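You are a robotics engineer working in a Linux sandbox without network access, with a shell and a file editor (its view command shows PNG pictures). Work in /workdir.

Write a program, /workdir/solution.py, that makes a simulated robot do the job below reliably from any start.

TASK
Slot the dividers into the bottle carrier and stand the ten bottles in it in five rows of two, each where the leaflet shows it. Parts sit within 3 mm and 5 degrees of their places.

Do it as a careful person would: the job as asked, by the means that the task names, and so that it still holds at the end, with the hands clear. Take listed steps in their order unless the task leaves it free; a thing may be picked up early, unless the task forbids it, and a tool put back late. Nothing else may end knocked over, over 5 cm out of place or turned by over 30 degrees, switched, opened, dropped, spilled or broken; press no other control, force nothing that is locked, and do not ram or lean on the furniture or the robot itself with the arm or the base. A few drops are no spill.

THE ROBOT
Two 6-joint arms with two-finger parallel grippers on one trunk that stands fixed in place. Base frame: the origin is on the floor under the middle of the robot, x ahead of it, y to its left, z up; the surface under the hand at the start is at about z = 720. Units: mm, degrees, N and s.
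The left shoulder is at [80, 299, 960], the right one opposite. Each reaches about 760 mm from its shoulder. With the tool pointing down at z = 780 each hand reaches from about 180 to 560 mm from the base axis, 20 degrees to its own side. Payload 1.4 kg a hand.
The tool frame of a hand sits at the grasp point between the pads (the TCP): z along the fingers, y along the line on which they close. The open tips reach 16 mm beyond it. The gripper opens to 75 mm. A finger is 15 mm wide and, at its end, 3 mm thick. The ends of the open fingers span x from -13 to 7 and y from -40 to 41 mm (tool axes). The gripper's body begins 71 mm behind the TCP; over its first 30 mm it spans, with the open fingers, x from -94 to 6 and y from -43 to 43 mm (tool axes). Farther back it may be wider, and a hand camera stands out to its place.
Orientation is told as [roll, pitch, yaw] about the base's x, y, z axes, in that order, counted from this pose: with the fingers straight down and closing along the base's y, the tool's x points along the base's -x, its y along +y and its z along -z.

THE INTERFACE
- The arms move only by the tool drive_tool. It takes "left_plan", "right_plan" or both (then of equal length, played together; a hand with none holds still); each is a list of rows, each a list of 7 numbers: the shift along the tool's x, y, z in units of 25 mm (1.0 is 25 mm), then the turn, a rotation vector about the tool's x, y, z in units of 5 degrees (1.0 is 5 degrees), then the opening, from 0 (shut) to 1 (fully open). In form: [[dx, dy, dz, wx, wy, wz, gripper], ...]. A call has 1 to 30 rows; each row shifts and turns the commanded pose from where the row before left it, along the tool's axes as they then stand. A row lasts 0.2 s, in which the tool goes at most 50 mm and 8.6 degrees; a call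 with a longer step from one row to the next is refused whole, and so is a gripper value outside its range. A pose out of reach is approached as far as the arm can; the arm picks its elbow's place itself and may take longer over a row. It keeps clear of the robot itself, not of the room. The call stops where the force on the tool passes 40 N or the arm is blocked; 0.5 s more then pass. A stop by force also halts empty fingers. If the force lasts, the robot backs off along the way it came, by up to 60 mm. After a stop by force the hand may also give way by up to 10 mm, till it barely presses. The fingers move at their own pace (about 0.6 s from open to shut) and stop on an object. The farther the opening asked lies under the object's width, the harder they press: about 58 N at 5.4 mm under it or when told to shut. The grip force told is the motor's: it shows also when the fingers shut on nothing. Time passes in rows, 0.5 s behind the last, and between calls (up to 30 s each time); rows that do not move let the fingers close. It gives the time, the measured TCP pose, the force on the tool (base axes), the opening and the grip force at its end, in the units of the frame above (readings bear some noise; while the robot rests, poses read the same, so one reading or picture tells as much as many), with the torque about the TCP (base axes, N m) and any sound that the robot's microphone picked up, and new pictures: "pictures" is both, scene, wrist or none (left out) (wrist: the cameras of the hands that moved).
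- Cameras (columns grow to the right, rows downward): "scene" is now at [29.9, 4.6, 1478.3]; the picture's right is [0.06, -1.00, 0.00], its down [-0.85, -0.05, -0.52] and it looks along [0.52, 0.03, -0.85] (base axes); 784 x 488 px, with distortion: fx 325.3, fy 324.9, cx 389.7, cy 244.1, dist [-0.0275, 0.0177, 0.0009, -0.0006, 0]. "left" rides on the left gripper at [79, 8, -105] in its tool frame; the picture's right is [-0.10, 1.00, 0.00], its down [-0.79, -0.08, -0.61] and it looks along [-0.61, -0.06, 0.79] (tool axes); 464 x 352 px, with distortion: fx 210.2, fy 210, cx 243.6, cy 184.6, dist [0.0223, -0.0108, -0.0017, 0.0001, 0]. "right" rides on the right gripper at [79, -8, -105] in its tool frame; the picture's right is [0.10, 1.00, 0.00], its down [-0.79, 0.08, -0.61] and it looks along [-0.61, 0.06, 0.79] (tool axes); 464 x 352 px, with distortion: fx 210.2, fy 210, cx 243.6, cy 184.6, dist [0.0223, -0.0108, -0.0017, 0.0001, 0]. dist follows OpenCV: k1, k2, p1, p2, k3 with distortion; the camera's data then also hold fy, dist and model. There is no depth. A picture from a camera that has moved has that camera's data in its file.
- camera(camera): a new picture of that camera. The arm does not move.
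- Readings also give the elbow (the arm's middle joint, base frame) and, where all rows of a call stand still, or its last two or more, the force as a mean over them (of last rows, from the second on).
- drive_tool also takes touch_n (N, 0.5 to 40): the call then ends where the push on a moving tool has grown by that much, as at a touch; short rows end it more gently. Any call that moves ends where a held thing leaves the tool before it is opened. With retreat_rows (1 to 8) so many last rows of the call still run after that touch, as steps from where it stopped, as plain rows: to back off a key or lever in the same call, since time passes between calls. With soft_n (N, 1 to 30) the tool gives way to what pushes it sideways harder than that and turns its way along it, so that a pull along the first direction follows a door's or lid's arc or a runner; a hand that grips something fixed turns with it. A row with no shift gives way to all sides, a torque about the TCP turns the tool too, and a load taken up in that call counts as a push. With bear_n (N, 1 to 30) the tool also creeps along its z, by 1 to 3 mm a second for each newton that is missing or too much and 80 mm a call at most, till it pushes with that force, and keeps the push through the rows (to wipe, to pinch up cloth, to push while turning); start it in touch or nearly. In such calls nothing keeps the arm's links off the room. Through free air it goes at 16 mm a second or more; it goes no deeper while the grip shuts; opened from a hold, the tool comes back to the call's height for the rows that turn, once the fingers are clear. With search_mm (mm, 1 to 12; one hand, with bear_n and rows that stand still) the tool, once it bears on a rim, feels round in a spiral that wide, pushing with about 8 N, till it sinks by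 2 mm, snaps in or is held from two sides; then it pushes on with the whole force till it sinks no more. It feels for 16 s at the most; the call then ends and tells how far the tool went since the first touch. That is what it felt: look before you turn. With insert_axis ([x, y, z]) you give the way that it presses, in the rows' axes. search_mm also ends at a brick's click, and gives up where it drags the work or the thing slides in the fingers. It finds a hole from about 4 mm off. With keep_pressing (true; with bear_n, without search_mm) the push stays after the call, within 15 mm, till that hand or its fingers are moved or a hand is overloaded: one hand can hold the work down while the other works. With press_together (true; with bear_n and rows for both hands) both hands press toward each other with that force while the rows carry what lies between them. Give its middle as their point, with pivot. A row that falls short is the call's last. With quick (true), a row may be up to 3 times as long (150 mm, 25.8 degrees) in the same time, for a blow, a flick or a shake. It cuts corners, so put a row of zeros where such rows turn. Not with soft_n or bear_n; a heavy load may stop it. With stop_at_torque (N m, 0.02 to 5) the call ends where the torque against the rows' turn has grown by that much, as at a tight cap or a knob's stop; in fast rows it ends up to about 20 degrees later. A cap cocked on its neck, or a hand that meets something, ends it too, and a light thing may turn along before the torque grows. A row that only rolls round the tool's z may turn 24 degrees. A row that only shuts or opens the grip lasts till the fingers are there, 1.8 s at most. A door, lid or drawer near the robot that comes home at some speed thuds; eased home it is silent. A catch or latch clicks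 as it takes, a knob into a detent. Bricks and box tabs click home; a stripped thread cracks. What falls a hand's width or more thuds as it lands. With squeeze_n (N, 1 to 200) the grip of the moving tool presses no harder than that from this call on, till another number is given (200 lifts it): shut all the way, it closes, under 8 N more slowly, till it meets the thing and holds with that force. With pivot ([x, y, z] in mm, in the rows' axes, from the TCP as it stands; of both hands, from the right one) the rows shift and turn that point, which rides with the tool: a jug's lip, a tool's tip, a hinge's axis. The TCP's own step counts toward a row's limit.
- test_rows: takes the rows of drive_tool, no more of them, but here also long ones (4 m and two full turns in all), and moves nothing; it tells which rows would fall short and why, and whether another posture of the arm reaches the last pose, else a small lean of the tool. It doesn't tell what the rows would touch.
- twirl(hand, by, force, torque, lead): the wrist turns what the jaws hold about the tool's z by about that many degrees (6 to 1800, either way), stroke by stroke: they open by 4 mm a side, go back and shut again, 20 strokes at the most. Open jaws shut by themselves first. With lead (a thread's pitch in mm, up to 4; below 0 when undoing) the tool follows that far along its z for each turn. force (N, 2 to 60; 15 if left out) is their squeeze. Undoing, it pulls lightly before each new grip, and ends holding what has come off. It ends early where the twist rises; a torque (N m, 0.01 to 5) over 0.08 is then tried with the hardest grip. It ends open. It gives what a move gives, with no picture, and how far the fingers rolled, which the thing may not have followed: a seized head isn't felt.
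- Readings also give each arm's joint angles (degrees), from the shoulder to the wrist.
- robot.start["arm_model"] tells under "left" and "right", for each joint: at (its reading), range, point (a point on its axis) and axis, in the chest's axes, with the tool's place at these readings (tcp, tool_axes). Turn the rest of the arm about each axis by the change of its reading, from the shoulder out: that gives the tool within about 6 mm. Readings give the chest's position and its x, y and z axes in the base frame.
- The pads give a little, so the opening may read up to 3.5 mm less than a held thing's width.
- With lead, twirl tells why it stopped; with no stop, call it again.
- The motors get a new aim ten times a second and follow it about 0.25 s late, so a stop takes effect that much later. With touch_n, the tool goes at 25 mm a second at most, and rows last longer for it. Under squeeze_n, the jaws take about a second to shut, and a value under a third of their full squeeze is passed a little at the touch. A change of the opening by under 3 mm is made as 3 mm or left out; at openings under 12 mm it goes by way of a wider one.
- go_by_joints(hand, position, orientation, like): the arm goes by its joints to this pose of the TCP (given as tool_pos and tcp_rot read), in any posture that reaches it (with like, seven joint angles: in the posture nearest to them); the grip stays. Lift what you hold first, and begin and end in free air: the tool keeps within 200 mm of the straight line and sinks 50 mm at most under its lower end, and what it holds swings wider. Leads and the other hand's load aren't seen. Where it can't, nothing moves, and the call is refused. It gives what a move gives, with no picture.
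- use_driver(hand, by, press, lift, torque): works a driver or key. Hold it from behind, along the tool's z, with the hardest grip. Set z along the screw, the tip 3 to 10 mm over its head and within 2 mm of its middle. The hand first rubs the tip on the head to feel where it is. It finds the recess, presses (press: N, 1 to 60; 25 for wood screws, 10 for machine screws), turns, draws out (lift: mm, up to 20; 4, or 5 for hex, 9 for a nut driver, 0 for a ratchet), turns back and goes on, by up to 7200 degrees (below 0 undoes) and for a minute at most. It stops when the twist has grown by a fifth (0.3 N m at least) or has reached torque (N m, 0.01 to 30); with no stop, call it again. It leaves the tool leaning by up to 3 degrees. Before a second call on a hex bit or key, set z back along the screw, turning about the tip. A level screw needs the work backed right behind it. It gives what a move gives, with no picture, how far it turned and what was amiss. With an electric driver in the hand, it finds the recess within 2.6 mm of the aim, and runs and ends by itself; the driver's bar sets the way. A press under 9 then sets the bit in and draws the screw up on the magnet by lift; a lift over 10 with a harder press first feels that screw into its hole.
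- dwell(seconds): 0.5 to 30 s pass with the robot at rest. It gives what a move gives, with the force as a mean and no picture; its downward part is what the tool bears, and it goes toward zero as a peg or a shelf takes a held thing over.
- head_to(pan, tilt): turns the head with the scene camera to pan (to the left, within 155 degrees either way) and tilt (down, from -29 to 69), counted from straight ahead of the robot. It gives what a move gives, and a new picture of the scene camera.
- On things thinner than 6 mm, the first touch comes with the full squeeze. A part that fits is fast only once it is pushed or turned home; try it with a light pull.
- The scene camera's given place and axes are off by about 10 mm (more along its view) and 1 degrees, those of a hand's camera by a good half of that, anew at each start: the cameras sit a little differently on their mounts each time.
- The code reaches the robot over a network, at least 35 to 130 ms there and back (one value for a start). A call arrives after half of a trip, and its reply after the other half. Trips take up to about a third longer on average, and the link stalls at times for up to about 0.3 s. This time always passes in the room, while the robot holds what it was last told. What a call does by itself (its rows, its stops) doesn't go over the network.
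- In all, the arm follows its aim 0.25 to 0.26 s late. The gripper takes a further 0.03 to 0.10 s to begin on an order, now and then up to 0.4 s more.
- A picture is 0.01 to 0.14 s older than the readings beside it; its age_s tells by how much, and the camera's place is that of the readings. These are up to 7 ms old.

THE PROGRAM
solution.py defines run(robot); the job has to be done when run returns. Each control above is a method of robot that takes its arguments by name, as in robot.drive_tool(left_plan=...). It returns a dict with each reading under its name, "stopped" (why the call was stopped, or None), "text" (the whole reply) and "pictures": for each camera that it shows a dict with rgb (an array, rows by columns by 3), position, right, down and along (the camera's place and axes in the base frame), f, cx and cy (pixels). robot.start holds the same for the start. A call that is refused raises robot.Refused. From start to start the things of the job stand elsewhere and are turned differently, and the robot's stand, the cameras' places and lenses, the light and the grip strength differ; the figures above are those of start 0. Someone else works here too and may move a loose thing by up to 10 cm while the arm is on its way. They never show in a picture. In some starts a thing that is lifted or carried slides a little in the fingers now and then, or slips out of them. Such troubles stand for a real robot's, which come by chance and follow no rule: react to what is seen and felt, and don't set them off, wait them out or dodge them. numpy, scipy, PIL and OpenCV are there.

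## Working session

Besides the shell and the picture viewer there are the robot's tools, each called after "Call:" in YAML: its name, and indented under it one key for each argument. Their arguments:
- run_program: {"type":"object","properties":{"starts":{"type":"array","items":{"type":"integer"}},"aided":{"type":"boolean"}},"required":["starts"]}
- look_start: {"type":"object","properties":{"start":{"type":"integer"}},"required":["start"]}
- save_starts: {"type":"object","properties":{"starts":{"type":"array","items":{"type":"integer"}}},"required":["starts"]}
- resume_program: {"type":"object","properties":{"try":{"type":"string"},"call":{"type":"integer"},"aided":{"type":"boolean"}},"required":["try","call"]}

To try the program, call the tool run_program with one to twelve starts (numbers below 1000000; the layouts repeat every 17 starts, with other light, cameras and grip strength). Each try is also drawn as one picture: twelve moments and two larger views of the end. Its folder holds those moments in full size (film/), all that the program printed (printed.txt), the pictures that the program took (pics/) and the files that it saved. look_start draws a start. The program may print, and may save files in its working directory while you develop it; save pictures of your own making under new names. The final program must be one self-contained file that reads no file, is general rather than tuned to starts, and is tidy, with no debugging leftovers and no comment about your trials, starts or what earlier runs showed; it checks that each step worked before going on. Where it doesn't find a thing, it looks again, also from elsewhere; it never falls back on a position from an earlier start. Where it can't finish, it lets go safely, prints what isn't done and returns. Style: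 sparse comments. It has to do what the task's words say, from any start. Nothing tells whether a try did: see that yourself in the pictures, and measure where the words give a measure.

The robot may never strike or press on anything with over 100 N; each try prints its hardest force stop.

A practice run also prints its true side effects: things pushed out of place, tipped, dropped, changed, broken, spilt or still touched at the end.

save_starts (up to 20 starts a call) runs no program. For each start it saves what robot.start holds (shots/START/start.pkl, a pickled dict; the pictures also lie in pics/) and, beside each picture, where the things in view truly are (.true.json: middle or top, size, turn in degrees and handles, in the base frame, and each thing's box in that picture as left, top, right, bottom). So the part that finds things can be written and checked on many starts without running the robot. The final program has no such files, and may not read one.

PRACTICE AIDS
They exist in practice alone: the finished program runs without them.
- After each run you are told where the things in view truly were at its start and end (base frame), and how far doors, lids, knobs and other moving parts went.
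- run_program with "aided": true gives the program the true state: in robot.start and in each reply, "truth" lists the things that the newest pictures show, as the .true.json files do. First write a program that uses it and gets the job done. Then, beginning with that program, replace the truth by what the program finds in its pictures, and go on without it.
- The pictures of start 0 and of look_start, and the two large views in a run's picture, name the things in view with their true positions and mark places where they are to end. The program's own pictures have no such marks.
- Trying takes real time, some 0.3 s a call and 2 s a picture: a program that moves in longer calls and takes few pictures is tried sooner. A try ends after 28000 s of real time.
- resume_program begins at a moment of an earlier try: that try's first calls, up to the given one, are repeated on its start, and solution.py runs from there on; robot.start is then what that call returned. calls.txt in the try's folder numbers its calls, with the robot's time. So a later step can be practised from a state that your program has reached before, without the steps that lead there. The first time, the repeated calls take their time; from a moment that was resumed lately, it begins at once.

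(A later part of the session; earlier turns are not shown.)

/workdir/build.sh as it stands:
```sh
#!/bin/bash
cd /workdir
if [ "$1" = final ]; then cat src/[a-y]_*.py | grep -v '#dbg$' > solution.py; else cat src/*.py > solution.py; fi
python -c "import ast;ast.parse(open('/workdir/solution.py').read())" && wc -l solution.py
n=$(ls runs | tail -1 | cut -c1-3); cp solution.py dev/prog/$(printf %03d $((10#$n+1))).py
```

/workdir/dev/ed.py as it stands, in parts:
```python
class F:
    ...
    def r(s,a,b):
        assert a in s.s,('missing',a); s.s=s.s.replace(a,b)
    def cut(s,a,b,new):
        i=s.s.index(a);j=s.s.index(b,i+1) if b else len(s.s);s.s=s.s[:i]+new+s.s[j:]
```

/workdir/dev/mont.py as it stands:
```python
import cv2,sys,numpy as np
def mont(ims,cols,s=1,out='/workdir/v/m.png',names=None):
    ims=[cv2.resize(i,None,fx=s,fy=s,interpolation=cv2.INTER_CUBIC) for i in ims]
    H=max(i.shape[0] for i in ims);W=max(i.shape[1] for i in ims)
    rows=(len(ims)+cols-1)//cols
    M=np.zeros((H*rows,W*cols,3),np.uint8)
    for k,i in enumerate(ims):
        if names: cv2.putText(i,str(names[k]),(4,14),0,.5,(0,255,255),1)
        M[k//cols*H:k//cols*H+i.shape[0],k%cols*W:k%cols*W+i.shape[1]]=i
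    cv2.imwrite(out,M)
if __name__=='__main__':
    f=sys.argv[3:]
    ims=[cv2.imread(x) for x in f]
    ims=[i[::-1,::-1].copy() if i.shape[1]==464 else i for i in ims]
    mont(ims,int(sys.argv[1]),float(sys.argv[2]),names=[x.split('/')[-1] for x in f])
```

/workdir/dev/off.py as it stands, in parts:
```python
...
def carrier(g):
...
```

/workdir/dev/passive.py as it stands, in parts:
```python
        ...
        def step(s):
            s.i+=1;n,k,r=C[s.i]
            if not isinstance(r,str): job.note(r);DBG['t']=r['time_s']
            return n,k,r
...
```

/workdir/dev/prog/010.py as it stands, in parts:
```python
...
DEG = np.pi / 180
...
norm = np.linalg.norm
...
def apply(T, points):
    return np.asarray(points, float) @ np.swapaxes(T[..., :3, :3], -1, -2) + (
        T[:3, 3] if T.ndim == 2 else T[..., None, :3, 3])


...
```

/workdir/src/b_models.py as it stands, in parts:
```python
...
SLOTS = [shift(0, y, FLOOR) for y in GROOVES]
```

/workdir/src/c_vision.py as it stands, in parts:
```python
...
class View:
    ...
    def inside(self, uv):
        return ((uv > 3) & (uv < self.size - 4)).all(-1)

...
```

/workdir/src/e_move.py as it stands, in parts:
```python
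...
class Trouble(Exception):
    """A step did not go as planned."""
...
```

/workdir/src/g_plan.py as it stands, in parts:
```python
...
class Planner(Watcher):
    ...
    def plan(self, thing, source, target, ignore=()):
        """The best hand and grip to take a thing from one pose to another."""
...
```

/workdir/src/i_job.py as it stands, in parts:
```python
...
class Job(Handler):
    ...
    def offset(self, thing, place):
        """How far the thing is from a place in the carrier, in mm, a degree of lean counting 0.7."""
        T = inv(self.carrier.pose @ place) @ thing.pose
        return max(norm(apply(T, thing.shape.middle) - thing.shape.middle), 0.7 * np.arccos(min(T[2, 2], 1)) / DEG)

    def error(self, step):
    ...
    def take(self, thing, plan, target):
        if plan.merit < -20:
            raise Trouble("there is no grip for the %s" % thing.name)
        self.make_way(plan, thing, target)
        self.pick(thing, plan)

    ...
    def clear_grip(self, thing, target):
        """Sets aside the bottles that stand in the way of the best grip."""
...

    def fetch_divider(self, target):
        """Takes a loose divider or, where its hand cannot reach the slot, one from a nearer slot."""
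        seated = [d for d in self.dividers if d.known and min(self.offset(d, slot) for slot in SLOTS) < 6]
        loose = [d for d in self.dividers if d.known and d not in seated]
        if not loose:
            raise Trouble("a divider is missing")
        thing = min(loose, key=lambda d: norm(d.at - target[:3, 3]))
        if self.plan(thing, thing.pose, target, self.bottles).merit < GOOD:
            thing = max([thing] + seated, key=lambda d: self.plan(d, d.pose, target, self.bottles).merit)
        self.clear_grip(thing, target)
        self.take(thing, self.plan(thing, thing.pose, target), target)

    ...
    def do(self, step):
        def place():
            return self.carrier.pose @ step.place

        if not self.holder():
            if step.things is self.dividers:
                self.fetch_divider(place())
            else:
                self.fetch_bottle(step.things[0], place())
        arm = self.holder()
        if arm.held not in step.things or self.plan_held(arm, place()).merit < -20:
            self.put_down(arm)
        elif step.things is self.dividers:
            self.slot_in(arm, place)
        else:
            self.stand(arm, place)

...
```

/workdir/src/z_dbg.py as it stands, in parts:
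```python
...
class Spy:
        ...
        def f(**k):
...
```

```bash
cd /workdir; cat src/e_move.py src/f_watch.py; cat dev/t5.py dev/drysum.sh dev/ed.py
```

```text
# ---------------------------------------------------------------- moving

class Trouble(Exception):
    """A step did not go as planned."""


class Mover:
    """Drives the arms along clear paths, allowing for the friction of their joints."""

    def __init__(self, robot):
        self.robot, self.belief = robot, Belief()
        self.arms = self.belief.arms = [Arm(self.belief, name, robot.start) for name in ("left", "right")]
        self.things = self.belief.things

    def other(self, arm):
        return self.arms[arm is self.arms[0]]

    def note(self, reply):
        for arm in self.arms:
            arm.read(reply)

    def drive(self, arm, commands, **options):
        """Sends joint commands as rows of tool steps."""
        steps = [arm.command]
        for q in commands:
            a, b = arm.chain.forward(np.array([steps[-1], q]))[0]
            steps += list(np.linspace(steps[-1], q, int(distance(a, b) / 47) + 2)[1:])
        poses = arm.chain.forward(np.array(steps))[0]
        moves = inv(poses[:-1]) @ poses[1:]
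        rows = np.c_[moves[:, :3, 3] / 25, turn_of(moves[:, :3, :3]) / 5, np.full(len(moves), arm.opening / OPEN)]
        arm.command = steps[-1]
        for i in range(0, len(rows), 30):
            reply = self.robot.drive_tool(**{arm.name + "_plan": rows[i:i + 30].tolist()}, **options)
            self.note(reply)
            if reply["stopped"] or "out of reach" in reply["text"]:
                self.take_over(arm, reply)
                raise Trouble(reply["stopped"] or "out of reach")
        return reply

    def take_over(self, arm, reply):
        """At the start and after a stop the commanded pose is unknown, so it is set to where the arm stands."""
        arm.command = arm.q
        try:
            self.note(self.robot.go_by_joints(
                hand=arm.name, position=reply[arm.name + "_tool_pos"], orientation=reply[arm.name + "_tcp_rot"],
                like=reply[arm.name + "_joint angles"]))
        except self.robot.Refused:
            pass

    def relax(self, arm):
        self.drive(arm, [arm.q + arm.lead(0)])

    def grip(self, arm, opening):
        arm.opening = min(opening, OPEN)
        self.drive(arm, [arm.command])

    def follow(self, arm, legs, learn=True):
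        """Runs through legs, each given as true joint angles along it and a pace in mm a row."""
        path = [arm.joints]
        for knots, pace in legs:
            knots = np.vstack([path[-1], knots])
            poses = arm.chain.forward(knots)[0]
            along = np.r_[0, np.cumsum(distance(poses[:-1], poses[1:]) + 1e-6)]
            t = np.linspace(0, 1, int(along[-1] / pace) + 3)[1:]
            at = along[-1] * (t - 0.6 * np.sin(2 * np.pi * t) / (2 * np.pi))
            path += list(np.array([np.interp(at, along, k) for k in knots.T]).T)
        path = np.array(path) - arm.slack(np.array(path))
        way, turned, commands = np.zeros(6), path[0], []
        for i in range(1, len(path)):
            ahead = path[min(i + 1, len(path) - 1)]
            way = np.where(abs(ahead - turned) > 0.15, np.sign(ahead - turned), way)
            turned = np.clip(turned, ahead - 0.15, ahead + 0.15)
            commands.append(path[i] + arm.lead(way, path[i]))
        self.drive(arm, commands + [commands[-1], path[-1] + arm.lead(0, path[-1])])
        short = (path[-1] - arm.q) * way
        log('   follow', arm.name, len(commands), arm.held and arm.held.name, 'short', short, 'way', way.astype(int), 'err', (arm.chain.forward(arm.q)[0] - arm.chain.forward(path[-1])[0])[:3, 3]) #dbg
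        if learn:
            short = 0.08 * np.clip(short, -0.6, 0.6) * (abs(path[-1] - path[max(len(path) - 7, 0)]) > 0.8)
            arm.friction = np.clip(arm.friction + short, FRICTION - 0.4, FRICTION + 0.8)
            arm.bias = np.clip(arm.bias + short * way, -0.6, 0.6)

    def glide(self, arm, goal, pace=8, learn=True):
        """Moves the tool straight to a pose."""
        start = arm.pose
        t = np.linspace(0, 1, 7)[1:, None]
        q, reach = arm.solve(pose(start[:3, :3] @ turn(t * turn_of(start[:3, :3].T @ goal[:3, :3])),
                                  start[:3, 3] + t * (goal - start)[:3, 3]))
        if reach.max() < -4:
            raise Trouble("out of reach")
        self.follow(arm, [(q[reach >= -4], pace)], learn)

    def obstacles(self, arm, ignore=()):
        return np.vstack([t.solids() for t in self.things if t.known and t is not arm.held and t not in ignore] +
                         [np.zeros((0, 14, 4))])

    def clearance(self, poses, skin, solids, floor=TABLE + 12):
        """Least distance from the solids and from the table of a skin at each pose."""
        points = apply(poses.reshape(-1, 4, 4), skin)
        gaps = []
        for part in np.array_split(points, len(points) // 10 + 1):
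            flat = part.reshape(-1, 3)
            bounds = box(*zip(flat.min(0), flat.max(0)))
            near = solids[heights(solids, bounds).min(2).max(1) < 60]
            gap = heights(near, flat).max(1).min(0, initial=60)
            gaps.append(np.minimum(gap, flat[:, 2] - floor).reshape(len(part), -1).min(1))
        return np.concatenate(gaps).reshape(poses.shape[:-2])

    def travel(self, arm, goal, opening=0):
        """Moves the tool to a pose by way of two points chosen to keep it and its load clear."""
        end, reach = arm.solve(goal)
        if reach < -4:
            raise Trouble("out of reach")
        arm.opening = opening
        skin = hand_skin(round(max(arm.width, opening)))
        if arm.held:
            skin = np.vstack([skin, apply(arm.held.local, arm.held.shape.skin)])
        solids = np.vstack([self.obstacles(arm), self.other(arm).solids()])
        ends = np.array([arm.pose, goal])
        room = self.clearance(ends, skin, solids)

        def cost(a, b):
            count = int(distance(*arm.chain.forward(np.array([a, b]))[0]) / 20) + 2
            poses = arm.chain.forward(np.linspace(a, b, count))[0]
            wanted = np.minimum((room - 3 + 0.15 * distance(poses[:, None], ends)).min(1), 35)
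            return 40 * max(0, (wanted - self.clearance(poses, skin, solids)).max())

        def ways_out(T, q):
            back = unit((arm.chain.points[0] - T[:3, 3]) * (1, 1, 0))
            offsets = box((0, 70, 150), (0, -70, 70), (0, 50, 110, 170, 240)) @ np.array([back, np.cross(UP, back), UP])
            vias, reach = arm.solve(pose(p=offsets[1:]) @ T)
            vias = np.vstack([q, vias[reach > 0]])
            poses = arm.chain.forward(vias)[0]
            return vias, poses, distance(poses, T) + [cost(q, via) for via in vias] + 40 * (np.arange(len(vias)) > 0)

        (outs, out_poses, out_costs), (ins, in_poses, in_costs) = ways_out(arm.pose, arm.joints), ways_out(goal, end)
        least = out_costs[:, None] + in_costs + distance(out_poses[:, None], in_poses)
        best = np.inf, 0, 0
        for i, j in zip(*np.unravel_index(np.argsort(least, None)[:400], least.shape)):
            if least[i, j] < best[0]:
                best = min(best, (least[i, j] + cost(outs[i], ins[j]), i, j))
        _, i, j = best
        log('  travel', arm.name, 'room', room, 'via', out_poses[i][:3, 3], in_poses[j][:3, 3], goal[:3, 3], 'lack', cost(arm.joints, outs[i]) / 40, cost(outs[i], ins[j]) / 40, cost(ins[j], end) / 40) #dbg
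        self.follow(arm, [(outs[i], 22)] * bool(i) + [(np.linspace(outs[i], ins[j], 8), 29)] + [(end, 20)] * bool(j))

    def nudge(self, arm, jacobian, error, urge):
        """A small correction by those joints that can make it most surely. Gives the urge for the next one."""
        best = np.inf, None
        for chosen in list(product((0, 1), repeat=6))[1:]:
            A = jacobian * chosen
            step = np.linalg.solve(A.T @ A + 0.03 * np.eye(6), A.T @ error)
            cost = ((A @ step - error) ** 2).sum() + ((A * COARSENESS) ** 2).sum() + 0.03 * (step @ step + sum(chosen))
            if cost < best[0]:
                best = cost, step
        step, before = best[1], arm.q
        way = np.sign(step.round(2))
        urge = urge * (urge * way >= 0)
        self.drive(arm, [before + step + arm.lead(k * (way + urge * abs(way))) for k in (1.2, 0.9, 0.9, 0)])
        log('    nudge', step, 'got', arm.q - before, 'urge', urge) #dbg
        return urge + 0.25 * way * ((arm.q - before) * way < 0.4 * abs(step))


COARSENESS = np.array([0.15, 0.3, 0.4, 0.15, 0.12, 0.12])


def distance(a, b):
    """The longer of the shift and the turn between poses, a degree counting as much as in a row's limit."""
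    angle = np.arccos(np.clip(((a[..., :3, :3] * b[..., :3, :3]).sum((-1, -2)) - 1) / 2, -1, 1)) / DEG
    return np.maximum(norm(a[..., :3, 3] - b[..., :3, 3], axis=-1), 5.8 * angle)


# ---------------------------------------------------------------- keeping track

GROUND = box(np.arange(320, 701, 10), np.arange(-700, 701, 10), (TABLE,))
LOOKOUTS = [(260, 470, 1000, 0, 0), (380, 200, 1000, -20, 0), (470, 330, 980, 0, 5), (400, 500, 980, 15, 0),
            (540, 260, 960, -10, 20), (480, 430, 960, -40, 15), (330, 330, 980, 0, 0)]


def stances(thing, lying):
    """The ways in which a thing may rest on the table or on a tray."""
    if lying:
        level = thing.shape.radius if thing.shape.round else 3
        return shift(z=TABLE + 2 + level) @ spin(np.arange(0, 360, 8)) @ pose(turn([90, 0, 0]), (0, thing.shape.height / 2, 0))
    if thing.shape.round:
        return [shift(z=TABLE + 3)]
    return shift(z=TABLE if thing.shape is CARRIER else TABLE + 4) @ spin(np.arange(-48, 49, 4))


class Watcher(Mover):
    """Finds the things and keeps their poses up to date."""

    def __init__(self, robot):
        super().__init__(robot)
        self.scene = Frame(self.belief, camera_pose(robot.start["pictures"]["scene"]))
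        self.scene.loosen((8, 9, 14, 0.8, 0.8, 0.6))
        self.carrier = Thing(self.belief, "carrier", CARRIER)
        self.dividers = [Thing(self.belief, "divider", DIVIDER) for _ in SLOTS]
        self.bottles = [Thing(self.belief, name, BOTTLES[name]) for name in CELLS]
        self.things += [self.carrier] + self.bottles + self.dividers
        self.votes = np.zeros(len(GROUND))
        self.views = []

    def take_pictures(self, arms=None):
        """New views from the given arms' cameras, or from all cameras."""
        cameras = {arm.name: arm.camera for arm in arms or self.arms} | ({} if arms else {"scene": self.scene})
        self.views = [View(self.robot.camera(camera=name)["pictures"][name], camera) for name, camera in cameras.items()]

    def look(self, arms=None):
        """Updates all things from new pictures, and gives how well each one matched."""
        self.take_pictures(arms)
        self.views = [v for v in self.views if v.camera is self.scene or self.belief.locate(v)]
        qualities = {}
        for thing in sorted((t for t in self.things if t.known), key=lambda t: t.parent in self.arms):
            if thing.parent in self.arms:
                thing.loosen((0.3, 0.05, 0.3, 0.05, 0.2, 0.05), thing.parent.pose)
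            else:
                thing.loosen((0.25, 0.25, 0.03, 0.02, 0.02, 0.1) if thing is self.carrier else 
                             (0.08, 0.08, 0.005, 0.002, 0.002, 0.02) if thing.parent else (0.12, 0.12, 0.03, 0.01, 0.01, 0.03))
            qualities[thing] = self.belief.fit(thing, self.views)
        missed = [t for t, quality in qualities.items() if quality is not None and quality < SEEN and not t.parent]
        log('  look', ' '.join('%s:%d' % (t.name[:4], 100 * q) for t, q in qualities.items() if q is not None)) #dbg
        shoot(self) #dbg
        if not arms:
            for thing in missed:
                thing.known = False
            for thing in missed:
                qualities[thing] = self.find([thing], thing.at[:2], (120, 120))
            for thing in missed:
                thing.known = True
        return qualities

    def find(self, things, centre=(550, 0), reach=(240, 640), lying=False):
        """Searches the newest views for things. The best matches are settled first; gives the last one's quality."""
        options, quality = {}, 0
        for thing in things:
            if thing.shape not in options:
                options[thing.shape] = self.belief.scan(thing, self.views, stances(thing, lying), centre, reach)

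        def choose(thing):
            spread = (5, 5, 0.05, 0.02, 0.02, 3) if thing is self.carrier else (5, 5, 4, 3, 3, 5) if lying else (
                (4, 4, 2, 0.1, 0.1, 0) if thing.shape.round else (5, 3, 1, 1, 0.2, 3))
            return self.belief.choose(thing, self.views, options[thing.shape], spread)

        def trial(thing):
            saved, known = self.belief.save(), thing.known
            quality = choose(thing)
            self.belief.restore(saved)
            thing.known = known
            return -quality

        for thing in sorted(things, key=trial):
            quality = choose(thing)
            log('  find', thing.name, quality, thing.at, turn_of(thing.pose[:3, :3])) #dbg
        return quality

    def map_table(self):
        """Votes on where the views show bare table, judged by the colour in front of the carrier."""
        front = apply(self.carrier.pose, box((-90, -105), np.arange(-100, 101, 20), (0,)))
        for view in self.views:
            screens = self.belief.screens(None, view)
            near, seen = (view.inside(view.project(p)) & ~hidden(screens, view.camera.at, p, 8) for p in (front, GROUND))
            if near.sum() > 4:
                wood = np.median(view.colours[view.pixels(view.project(front[near]))], axis=0)
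                likeness = view.likeness(view.project(GROUND), (wood, (0.035, 0.045, 0.22)))
                self.votes += seen * (likeness - 0.5) * unit(view.camera.at - GROUND)[:, 2] ** 4

    def lookout(self, arm, index):
        x, y, z, yaw, tilt = LOOKOUTS[index]
        self.travel(arm, tool((x, y * arm.side, z), yaw * arm.side, tilt), OPEN)

    def survey(self):
        for arm in self.arms:
            self.belief.match([(arm, View(self.robot.start["pictures"][arm.name], arm.camera))], Arm.trace_fingers)
            self.take_over(arm, self.robot.start)
        for index in range(len(LOOKOUTS)):
            for arm in self.arms:
                self.lookout(arm, index)
            if not self.carrier.known:
                self.take_pictures()
                self.views = self.views[-1:]
                self.find([self.carrier], reach=(200, 200))
                if not self.carrier.known:
                    continue
                self.find(self.bottles)
            self.look()
            if index >= 2:
                self.find([t for t in self.things if not t.known])
            self.map_table()
            if index >= 2 and all(t.known for t in self.things):
                break
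# kinematic dry run with true poses and a perfect robot
from lib import *
class Fake:
    class Refused(Exception): pass
    def __init__(s,st):
        s.start=st;s.r=dict(st);s.n=0
        s.ch={h:Chain(st['arm_model'][h],shift(*st['chest position'])) for h in('left','right')}
        s.T={h:pose(Rotation.from_euler('xyz',st[h+'_tcp_rot'],degrees=True).as_matrix()@np.diag([-1,1,-1]),st[h+'_tool_pos']) for h in s.ch}
    def drive_tool(s,**k):
        for h in s.ch:
            for r in k.get(h+'_plan',[]):
                r=np.array(r);assert norm(r[:3])<=2 and norm(r[3:6])*5<=8.6,r
                s.T[h]=s.T[h]@pose(turn(r[3:6]*5),r[:3]*25);DBG['t']+=.2
            if h+'_plan' in k:
                s.r[h+'_tool_pos']=s.T[h][:3,3];s.r[h+'_tcp_rot']=Rotation.from_matrix(s.T[h][:3,:3]@np.diag([-1,1,-1])).as_euler('xyz',degrees=True)
                s.r[h+'_joint angles']=np.insert(s.ch[h].inverse(s.T[h])[0],2,0);s.r[h+'_gripper_width']=r[6]*75 or s.w
        DBG['t']+=.6;DBG['last']=s.r
        return s.r
Arm.lead=lambda s,w,q=None:np.zeros(6)
class Dry(Job):
    def look(s,arms=None):
        DBG['t']+=.4 if arms else 1
        return {t:.8 for t in s.things}
    def pick(s,t,plan): s.robot.w=t.shape.width;Job.pick(s,t,plan)
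    def survey(s):
        D=list(s.dividers)
        for t in s.robot.start['truth']:
            n=t['name'];k=[b for b in s.bottles if b.name in n]
            th=s.carrier if n=='bottle carrier' else D.pop() if n=='divider' else k[0] if k else None
            if th: th.put(tpose(t),None,np.ones(6));th.known=True
        s.votes[:]=(GROUND[:,0]>340)&(GROUND[:,1]>-550)
        for t in s.robot.start['truth']:
            if 'tray' in t['name']: s.votes[(abs(apply(inv(tpose(t)),GROUND)[:,:2])<130).all(1)]=0
        for a in s.arms: s.lookout(a,2)
for n in sys.argv[1:]:
    t0=time.time();DBG['t']=0;Dry(Fake(shot(int(n)))).work();print('cpu',time.time()-t0)
for i in $(seq 0 16); do echo $i $(grep PICK /tmp/dry$i.txt | sed -E 's/.*PICK (...).*\] (.)[a-z]+ merit (-?[0-9]+).*tilt ([0-9]+).*/\1\2:\3/') $(grep -c TROUBLE /tmp/dry$i.txt) $(tail -1 /tmp/dry$i.txt | cut -c1-60); done
class F:
    def __init__(s,n):
        import glob; s.f=glob.glob(f'/workdir/src/{n}_*.py')[0]; s.s=open(s.f).read()
    def __enter__(s): return s
    def __exit__(s,e,*a):
        if e is None: open(s.f,'w').write(s.s)
    def r(s,a,b):
        assert a in s.s,('missing',a); s.s=s.s.replace(a,b)
    def cut(s,a,b,new):
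        i=s.s.index(a);j=s.s.index(b,i+1) if b else len(s.s);s.s=s.s[:i]+new+s.s[j:]
```

```bash
cd /workdir; grep -E "STEP|PICK|SLOTTED|TROUBLE" /tmp/dry1.txt | head -30; ls runs; cat dev/lib.py | head -60
```

```text
  5.0 STEP divider 1 1 143.69
  5.0 PICK coral [438. 223. 724.] left merit 30.36 at [  1.03  -2.82 142.18] tilt 7.0
 36.4 PICK divider [561. 231. 724.] left merit 25.97 at [ 0.  0. 61.] tilt 25.0
 69.2 SLOTTED [-0.02  0.01 -3.  ] 0.0 true None carrier [559.  -4.] -2.0
 69.2 STEP divider 1 2 3.01
 69.2 PICK divider [562.17  87.45 727.  ] left merit 24.13 at [ 0.  0. 61.] tilt 30.0
 97.6 SLOTTED [-0.02  0.01 -3.01] 0.01 true None carrier [559.  -4.] -2.0
 97.6 STEP divider 1 3 3.01
 97.6 PICK divider [562.17  87.46 726.99] left merit 24.12 at [ 0.  0. 61.] tilt 30.0
126.0 SLOTTED [-0.02  0.01 -3.01] 0.01 true None carrier [559.  -4.] -2.0
126.0 STEP divider 1 4 3.01
126.0 PICK divider [562.17  87.46 726.99] left merit 24.12 at [ 0.  0. 61.] tilt 30.0
154.4 SLOTTED [-0.02  0.01 -3.01] 0.01 true None carrier [559.  -4.] -2.0
154.4 STEP divider 2 1 61.08
154.4 PICK pink [440. 309. 724.] left merit 29.43 at [  2.95   0.52 115.3 ] tilt 0.0
183.0 PICK divider [562. 281. 724.] left merit 24.03 at [ 0.  0. 61.] tilt 30.0
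215.6 SLOTTED [-0.02  0.01 -3.01] 0.01 true None carrier [559.  -4.] -2.0
215.6 STEP divider 2 2 3.01
215.6 PICK divider [560.04  26.49 726.99] left merit 24.7 at [ 0.  0. 61.] tilt 55.0
245.8 SLOTTED [-0.02  0.01 -3.02] 0.01 true None carrier [559.  -4.] -2.0
245.8 STEP divider 2 3 3.02
245.8 PICK divider [560.04  26.5  726.98] left merit 24.68 at [ 0.  0. 61.] tilt 55.0
274.2 SLOTTED [-0.02  0.01 -3.02] 0.01 true None carrier [559.  -4.] -2.0
274.2 STEP divider 2 4 3.02
274.2 PICK divider [560.04  26.5  726.98] left merit 24.68 at [ 0.  0. 61.] tilt 55.0
302.6 SLOTTED [-0.02  0.01 -3.02] 0.01 true None carrier [559.  -4.] -2.0
302.6 STEP divider 3 1 61.09
302.6 PICK white [442. 395. 724.] left merit 28.99 at [ -1.03  -2.82 140.22] tilt 21.0
334.0 PICK divider [564. 331. 724.] left merit 23.05 at [ 0.  0. 61.] tilt 45.0
367.2 SLOTTED [-0.02  0.02 -3.01] 0.01 true None carrier [559.  -4.] -2.0
002_start16
003_start1
004_start13
004_start14
004_start6
005_start2
005_start5
006_start14
007_start14
007_start3
007_start8
008_start14
008_start3
009_start14
009_start3
010_start14
010_start3
010_start5
010_start8
import glob,pickle,time,sys,os
os.environ.setdefault('OPENBLAS_NUM_THREADS','1')
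for _f in sorted(glob.glob('/workdir/src/[a-y]_*.py')): exec(compile(open(_f).read(),_f,'exec'))
GAMMA=float(os.environ.get('GAMMA',1))
exec(open('/workdir/src/z_dbg.py').read().split('class Spy')[0])
from mont import mont
np.set_printoptions(precision=2,suppress=True,linewidth=170)
def tpose(t): return pose(turn([0,0,t['yaw']+90]),[*t['centre'][:2],t['foot_top_z'][0]])
def overlay(B,v,s=2,things=None,hands=False):
    im=cv2.resize(np.ascontiguousarray(v.rgb[:,:,::-1]),None,fx=s,fy=s,interpolation=cv2.INTER_CUBIC)
    def dot(u,c): cv2.circle(im,tuple(np.int32(((np.clip(u,-999,2999)+.5)*s-.5)*16).tolist()),12,c,-1,cv2.LINE_AA,4)
    for t in things or B.things:
        if not t.known: continue
        uv,n,pol,_=v.trace(*B.outline(t.shape,t.pose,v,B.screens(t,v)))
        if not len(uv): continue
        w=assign(np.zeros(len(uv)),*v.candidates(uv,n,pol,4),.7)[1]
        for u,k in zip(uv,w): dot(u,(0,255,0) if k>.5 else (0,0,255))
    if hands:
        for a in B.arms:
            for u in v.project(apply(a.pose,skin_of(hand_hulls(a.width)[:6 if a.camera is v.camera else None],12))): dot(u,(255,255,0))
    return im[::-1,::-1].copy() if v.camera.parent else im

import json
def shot(s):
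    st=pickle.load(open(f'/workdir/shots/{s}/start.pkl','rb'));T={}
    for f in sorted(glob.glob(f'/workdir/shots/{s}/pics/*true.json'))[::-1]:
        for t in json.load(open(f))['things']: T[t['name'],tuple(t['centre'])]=t
    st['truth']=list(T.values());return st
```

```bash
cd /workdir/dev; cat > /tmp/e1.py <<'EOF'
from ed import F
with F('i') as f:
    f.r('''        return max(norm(apply(T, thing.shape.middle) - thing.shape.middle), 0.7 * np.arccos(min(T[2, 2], 1)) / DEG)
''','''        x, y, z = apply(T, thing.shape.middle) - thing.shape.middle
        return max(np.hypot(x, y), 0.75 * z, 0.7 * np.arccos(min(T[2, 2], 1)) / DEG)
''')
    f.cut('    def fetch_divider(self, target):','        self.clear_grip(thing, target)\n        self.take(thing, self.plan','''    def fetch_divider(self, step):
        """Takes a loose divider or, where its hand cannot reach the slot, one from an earlier slot."""
        target, known = self.carrier.pose @ step.place, [d for d in self.dividers if d.known]
        seats = {d: slot for d in known for slot in SLOTS if slot is not step.place and self.offset(d, slot) < 8}
        loose = [d for d in known if d not in seats]
        if not loose:
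            raise Trouble("a divider is missing")
        thing = min(loose, key=lambda d: norm(d.at - target[:3, 3]))
        if self.plan(thing, thing.pose, target, self.bottles).merit < GOOD and not self.inside(thing.pose):
            earlier = [d for d in seats if seats[d][1, 3] > step.place[1, 3]]
            thing = max([thing] + earlier, key=lambda d: self.plan(d, d.pose, target, self.bottles).merit)
''')
    f.r('self.fetch_divider(place())','self.fetch_divider(step)')
EOF
python /tmp/e1.py 2>&1 || (cp /tmp/e1.py ./_e.py && python _e.py); cd ..; ./build.sh; cd dev; timeout 250 python t5.py 0 | grep -E "STEP|PICK|TROUBLE|cpu"
```

```text
Traceback (most recent call last):
  File "/tmp/e1.py", line 1, in <module>
    from ed import F
ModuleNotFoundError: No module named 'ed'
1598 solution.py
  5.2 STEP divider 1 1 177.12
  5.2 PICK coral [419. 273. 724.] left merit 30.69 at [  1.5   -2.6  142.18] tilt 7.0
 32.4 PICK divider [543. 275. 724.] left merit 25.64 at [ 0.  0. 61.] tilt 25.0
 64.4 STEP divider 2 1 61.01
 64.4 PICK pink [426. 359. 724.] left merit 28.88 at [  3.    -0.   115.18] tilt 7.0
 97.0 PICK divider [547. 325. 724.] left merit 23.26 at [ 0.  0. 61.] tilt 40.0
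130.2 STEP divider 3 1 61.02
130.2 PICK white [432. 445. 724.] left merit 30.49 at [ -2.3   -1.93 140.82] tilt 14.0
157.6 PICK divider [550. 375. 724.] left merit 20.57 at [ 0.  0. 61.] tilt 50.0
191.8 STEP divider 4 1 61.02
196.8 PICK divider [587.87 -19.44 726.99] right merit 21.92 at [ 0.  0. 61.] tilt 40.0
228.6 STEP divider 3 2 61.0
233.0 PICK divider [554. 425. 724.] left merit 26.69 at [ 0.  0. 61.] tilt 55.0
268.2 STEP black bottle 1 544.72
274.4 PICK black [ 391. -375.  724.] right merit 26.36 at [ -1.5    2.6  127.25] tilt 63.0
312.2 STEP pink bottle 1 115.18
315.0 PICK pink [486.69 230.54 720.  ] left merit 17.22 at [ -2.95  -0.52 114.22] tilt 21.0
349.8 STEP green bottle 1 320.03
353.2 PICK green [ 561. -241.  724.] right merit 17.69 at [  3.    -0.   136.24] tilt 56.0
388.6 STEP blue bottle 1 374.17
391.2 PICK blue [ 390. -285.  724.] right merit 16.63 at [  2.95   0.52 110.06] tilt 49.0
427.4 STEP coral bottle 1 260.29
431.4 PICK coral [416.3  191.14 720.  ] right merit 22.11 at [ -1.93  -2.3  138.24] tilt 56.0
465.0 STEP lilac bottle 1 414.99
469.6 PICK lilac [ 564. -413.  724.] right merit 21.68 at [ -1.03  -2.82 137.68] tilt 42.0
505.6 STEP purple bottle 1 252.11
509.0 PICK purple [ 475. -242.  724.] right merit 18.14 at [ -1.93  -2.3  138.24] tilt 56.0
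542.4 STEP white bottle 1 601.42
545.6 PICK white [427.15 528.23 720.  ] left merit 16.6 at [ -2.6   -1.5  138.06] tilt 49.0
584.8 STEP yellow bottle 1 354.86
588.8 PICK yellow [ 478. -414.  724.] right merit 21.04 at [ -1.93   2.3  116.08] tilt 70.0
626.6 STEP grey bottle 1 217.39
628.6 PICK grey [ 532. -328.  724.] right merit 17.7 at [ -1.03   2.82 117.06] tilt 49.0
cpu 10.159110069274902
```

Call:
run_program:
  starts: [0,3,14,11]
  aided: true

```text
start 0: the program ran to its end; ended at 1080 s after 1142 calls; force stops 0; side effects: none; picture: runs/011_start0/film.png
truly, at the start (base frame, mm): bottle carrier middle [580.0, 10.0, 771.0], turned -75.0 degrees; divider middle [554.0, 425.0, 760.0], turned -94.0 degrees; divider middle [550.0, 375.0, 760.0], turned -94.0 degrees; divider middle [547.0, 325.0, 760.0], turned -94.0 degrees; divider middle [543.0, 275.0, 760.0], turned -94.0 degrees; small black sports bottle middle [391.0, -375.0, 801.0], turned 1.0 degrees; small pink bottle middle [426.0, 359.0, 792.0], turned 33.0 degrees; small green bottle middle [561.0, -241.0, 798.0], turned 75.0 degrees; small blue bottle middle [390.0, -285.0, 793.0], turned 112.0 degrees; coral pocket flask middle [419.0, 273.0, 800.0], turned 144.0 degrees; small lilac bottle middle [564.0, -413.0, 798.0], turned -174.0 degrees; purple pocket flask middle [475.0, -242.0, 800.0], turned -137.0 degrees; small white bottle middle [432.0, 445.0, 799.0], turned -105.0 degrees; small yellow bottle middle [478.0, -414.0, 785.0], turned -63.0 degrees; small grey bottle middle [532.0, -328.0, 787.0], turned -26.0 degrees; small bottle tray middle [477.0, -328.0, 726.0], turned -89.0 degrees
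truly, at the end (base frame, mm): bottle carrier middle [580.0, 10.0, 771.0], turned -75.0 degrees; divider middle [588.0, -19.0, 766.0], turned -75.0 degrees; divider middle [604.0, -78.0, 766.0], turned -75.0 degrees; divider middle [572.0, 40.0, 766.0], turned -75.0 degrees; divider middle [557.0, 98.0, 766.0], turned -75.0 degrees; small black sports bottle middle [580.0, 137.0, 808.0], turned 6.0 degrees; small pink bottle middle [516.0, 118.0, 798.0], turned 76.0 degrees; small green bottle middle [594.0, 77.0, 804.0], turned 130.0 degrees; small blue bottle middle [531.0, 60.0, 799.0], turned 179.0 degrees; coral pocket flask middle [611.0, 19.0, 806.0], turned 34.0 degrees; small lilac bottle middle [548.0, 1.0, 804.0], turned -98.0 degrees; purple pocket flask middle [627.0, -40.0, 806.0], turned -131.0 degrees; small white bottle middle [563.0, -57.0, 805.0], turned 148.0 degrees; small yellow bottle middle [641.0, -98.0, 791.0], turned -6.0 degrees; small grey bottle middle [580.0, -117.0, 793.0], turned 36.0 degrees; small bottle tray middle [477.0, -328.0, 726.0], turned -89.0 degrees

start 3: the program crashed; ended at 1068 s after 1047 calls; force stops 0; side effects: carrier white is still touched; picture: runs/011_start3/film.png
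truly, at the start (base frame, mm): bottle carrier middle [573.0, -6.0, 771.0], turned -94.0 degrees; divider middle [518.0, 395.0, 760.0], turned -91.0 degrees; divider middle [517.0, 345.0, 760.0], turned -91.0 degrees; divider middle [515.0, 295.0, 760.0], turned -91.0 degrees; divider middle [514.0, 245.0, 760.0], turned -91.0 degrees; small black sports bottle middle [399.0, -399.0, 801.0], turned 0.0 degrees; small pink bottle middle [393.0, 323.0, 792.0], turned 36.0 degrees; small green bottle middle [571.0, -268.0, 798.0], turned 74.0 degrees; small blue bottle middle [399.0, -309.0, 793.0], turned 111.0 degrees; coral pocket flask middle [391.0, 237.0, 800.0], turned 147.0 degrees; small lilac bottle middle [571.0, -440.0, 798.0], turned -175.0 degrees; purple pocket flask middle [485.0, -268.0, 800.0], turned -138.0 degrees; small white bottle middle [395.0, 409.0, 799.0], turned -102.0 degrees; small yellow bottle middle [485.0, -440.0, 785.0], turned -64.0 degrees; small grey bottle middle [540.0, -354.0, 787.0], turned -27.0 degrees; small bottle tray middle [485.0, -354.0, 726.0], turned -90.0 degrees
truly, at the end (base frame, mm): bottle carrier middle [572.0, -6.0, 771.0], turned -94.0 degrees; divider middle [566.0, -98.0, 766.0], turned -94.0 degrees; divider middle [571.0, -37.0, 766.0], turned -94.0 degrees; divider middle [575.0, 23.0, 766.0], turned -94.0 degrees; small black sports bottle middle [614.0, 114.0, 808.0], turned -23.0 degrees; small pink bottle middle [480.0, 557.0, 746.0], turned 179.0 degrees; small green bottle middle [609.0, 53.0, 804.0], turned 131.0 degrees; small blue bottle middle [544.0, 56.0, 799.0], turned 123.0 degrees; coral pocket flask middle [472.0, -102.0, 796.0], turned 105.0 degrees; small lilac bottle middle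 [541.0, -5.0, 804.0], turned -66.0 degrees; purple pocket flask middle [600.0, -69.0, 806.0], turned -93.0 degrees; small white bottle middle [545.0, -72.0, 914.0], turned -156.0 degrees; small yellow bottle middle [485.0, -440.0, 785.0], turned -64.0 degrees; small grey bottle middle [540.0, -354.0, 787.0], turned -27.0 degrees; small bottle tray middle [485.0, -354.0, 726.0], turned -90.0 degrees; carrier leaflet middle [871.0, 1.0, 853.0], turned -84.0 degrees
Traceback (most recent call last):
  File "solution.py", line 1529, in work
    self.do(step)
    ~~~~~~~^^^^^^
  File "solution.py", line 1487, in do
    self.stand(arm, place)
    ~~~~~~~~~~^^^^^^^^^^^^
  File "solution.py", line 1337, in stand
    if self.steer(arm, lambda: aim(height), (2.2, 2.2, 8, 1.2, 1.2, 5), 5) > 1.8:
       ~~~~~~~~~~^^^^^^^^^^^^^^^^^^^^^^^^^^^^^^^^^^^^^^^^^^^^^^^^^^^^^^^^^
  File "solution.py", line 1236, in steer
    urge = self.nudge(arm, W @ J, miss, urge)
  File "solution.py", line 965, in nudge
    self.drive(arm, [before + step + arm.lead(k * (way + urge * abs(way))) for k in (1.2, 0.9, 0.9, 0)])
    ~~~~~~~~~~^^^^^^^^^^^^^^^^^^^^^^^^^^^^^^^^^^^^^^^^^^^^^^^^^^^^^^^^^^^^^^^^^^^^^^^^^^^^^^^^^^^^^^^^^^
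  File "solution.py", line 845, in drive
    raise Trouble(reply["stopped"] or "out of reach")
<run_path>.Trouble: out of reach

During handling of the above exception, another exception occurred:

Traceback (most recent call last):
  File "solution.py", line 1595, in run
    try: _run(Spy(robot))
         ~~~~^^^^^^^^^^^^
  File "solution.py", line 1543, in run
    Job(robot).work()
    ~~~~~~~~~~~~~~~^^
  File "solution.py", line 1532, in work
    self.recover()
    ~~~~~~~~~~~~^^
  File "solution.py", line 1509, in recover
    return self.glide(arm, shift(z=self.rise(arm.held.pose)) @ arm.pose, learn=False)
           ~~~~~~~~~~^^^^^^^^^^^^^^^^^^^^^^^^^^^^^^^^^^^^^^^^^^^^^^^^^^^^^^^^^^^^^^^^
  File "solution.py", line 897, in glide
    raise Trouble("out of reach")
<run_path>.Trouble: out of reach

start 14: the program ran to its end; ended at 904 s after 889 calls; force stops 0; side effects: none; picture: runs/011_start14/film.png
truly, at the start (base frame, mm): bottle carrier middle [533.0, -4.0, 771.0], turned -92.0 degrees; divider middle [560.0, 393.0, 760.0], turned -100.0 degrees; divider middle [550.0, 344.0, 760.0], turned -100.0 degrees; divider middle [541.0, 295.0, 760.0], turned -100.0 degrees; divider middle [532.0, 246.0, 760.0], turned -100.0 degrees; small black sports bottle middle [387.0, -364.0, 801.0], turned 0.0 degrees; small pink bottle middle [425.0, 342.0, 792.0], turned 27.0 degrees; small green bottle middle [559.0, -233.0, 798.0], turned 74.0 degrees; small blue bottle middle [387.0, -274.0, 793.0], turned 111.0 degrees; coral pocket flask middle [409.0, 257.0, 800.0], turned 138.0 degrees; small lilac bottle middle [559.0, -405.0, 798.0], turned -175.0 degrees; purple pocket flask middle [473.0, -233.0, 800.0], turned -138.0 degrees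; small white bottle middle [441.0, 426.0, 799.0], turned -111.0 degrees; small yellow bottle middle [473.0, -405.0, 785.0], turned -64.0 degrees; small grey bottle middle [528.0, -319.0, 787.0], turned -27.0 degrees; small bottle tray middle [473.0, -319.0, 726.0], turned -90.0 degrees
truly, at the end (base frame, mm): bottle carrier middle [530.0, -5.0, 771.0], turned -93.0 degrees; divider middle [524.0, -96.0, 766.0], turned -93.0 degrees; divider middle [528.0, -35.0, 766.0], turned -93.0 degrees; divider middle [531.0, 25.0, 766.0], turned -93.0 degrees; divider middle [535.0, 86.0, 766.0], turned -93.0 degrees; small black sports bottle middle [569.0, 114.0, 808.0], turned 5.0 degrees; small pink bottle middle [503.0, 119.0, 798.0], turned -158.0 degrees; small green bottle middle [565.0, 53.0, 804.0], turned 140.0 degrees; small blue bottle middle [500.0, 57.0, 799.0], turned 177.0 degrees; coral pocket flask middle [561.0, -7.0, 806.0], turned 144.0 degrees; small lilac bottle middle [497.0, -3.0, 804.0], turned -129.0 degrees; purple pocket flask middle [558.0, -68.0, 806.0], turned -82.0 degrees; small white bottle middle [493.0, -65.0, 805.0], turned -132.0 degrees; small yellow bottle middle [554.0, -129.0, 791.0], turned 33.0 degrees; small grey bottle middle [489.0, -126.0, 793.0], turned 31.0 degrees; small bottle tray middle [473.0, -319.0, 726.0], turned -90.0 degrees

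start 11: the program ran to its end; ended at 1075 s after 1083 calls; force stops 0; side effects: none; picture: runs/011_start11/film.png
truly, at the start (base frame, mm): bottle carrier middle [562.0, -18.0, 771.0], turned -111.0 degrees; divider middle [521.0, 438.0, 760.0], turned -80.0 degrees; divider middle [530.0, 388.0, 760.0], turned -80.0 degrees; divider middle [539.0, 339.0, 760.0], turned -80.0 degrees; divider middle [547.0, 290.0, 760.0], turned -80.0 degrees; small black sports bottle middle [392.0, -395.0, 801.0], turned 1.0 degrees; small pink bottle middle [413.0, 342.0, 792.0], turned 47.0 degrees; small green bottle middle [562.0, -262.0, 798.0], turned 75.0 degrees; small blue bottle middle [390.0, -305.0, 793.0], turned 112.0 degrees; coral pocket flask middle [428.0, 258.0, 800.0], turned 158.0 degrees; small lilac bottle middle [564.0, -434.0, 798.0], turned -174.0 degrees; purple pocket flask middle [476.0, -263.0, 800.0], turned -137.0 degrees; small white bottle middle [398.0, 427.0, 799.0], turned -91.0 degrees; small yellow bottle middle [478.0, -435.0, 785.0], turned -63.0 degrees; small grey bottle middle [532.0, -348.0, 787.0], turned -26.0 degrees; small bottle tray middle [477.0, -349.0, 726.0], turned -89.0 degrees
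truly, at the end (base frame, mm): bottle carrier middle [562.0, -18.0, 771.0], turned -111.0 degrees; divider middle [529.0, -104.0, 766.0], turned -111.0 degrees; divider middle [551.0, -47.0, 766.0], turned -111.0 degrees; divider middle [573.0, 10.0, 766.0], turned -111.0 degrees; divider middle [594.0, 67.0, 766.0], turned -111.0 degrees; small black sports bottle middle [635.0, 85.0, 808.0], turned -1.0 degrees; small pink bottle middle [573.0, 107.0, 798.0], turned 64.0 degrees; small green bottle middle [612.0, 27.0, 804.0], turned 113.0 degrees; small blue bottle middle [551.0, 49.0, 799.0], turned 137.0 degrees; coral pocket flask middle [591.0, -28.0, 806.0], turned 150.0 degrees; small lilac bottle middle [531.0, -7.0, 804.0], turned -125.0 degrees; purple pocket flask middle [569.0, -87.0, 806.0], turned -89.0 degrees; small white bottle middle [510.0, -64.0, 805.0], turned -95.0 degrees; small yellow bottle middle [547.0, -144.0, 791.0], turned 18.0 degrees; small grey bottle middle [487.0, -122.0, 793.0], turned 12.0 degrees; small bottle tray middle [477.0, -349.0, 726.0], turned -89.0 degrees
```

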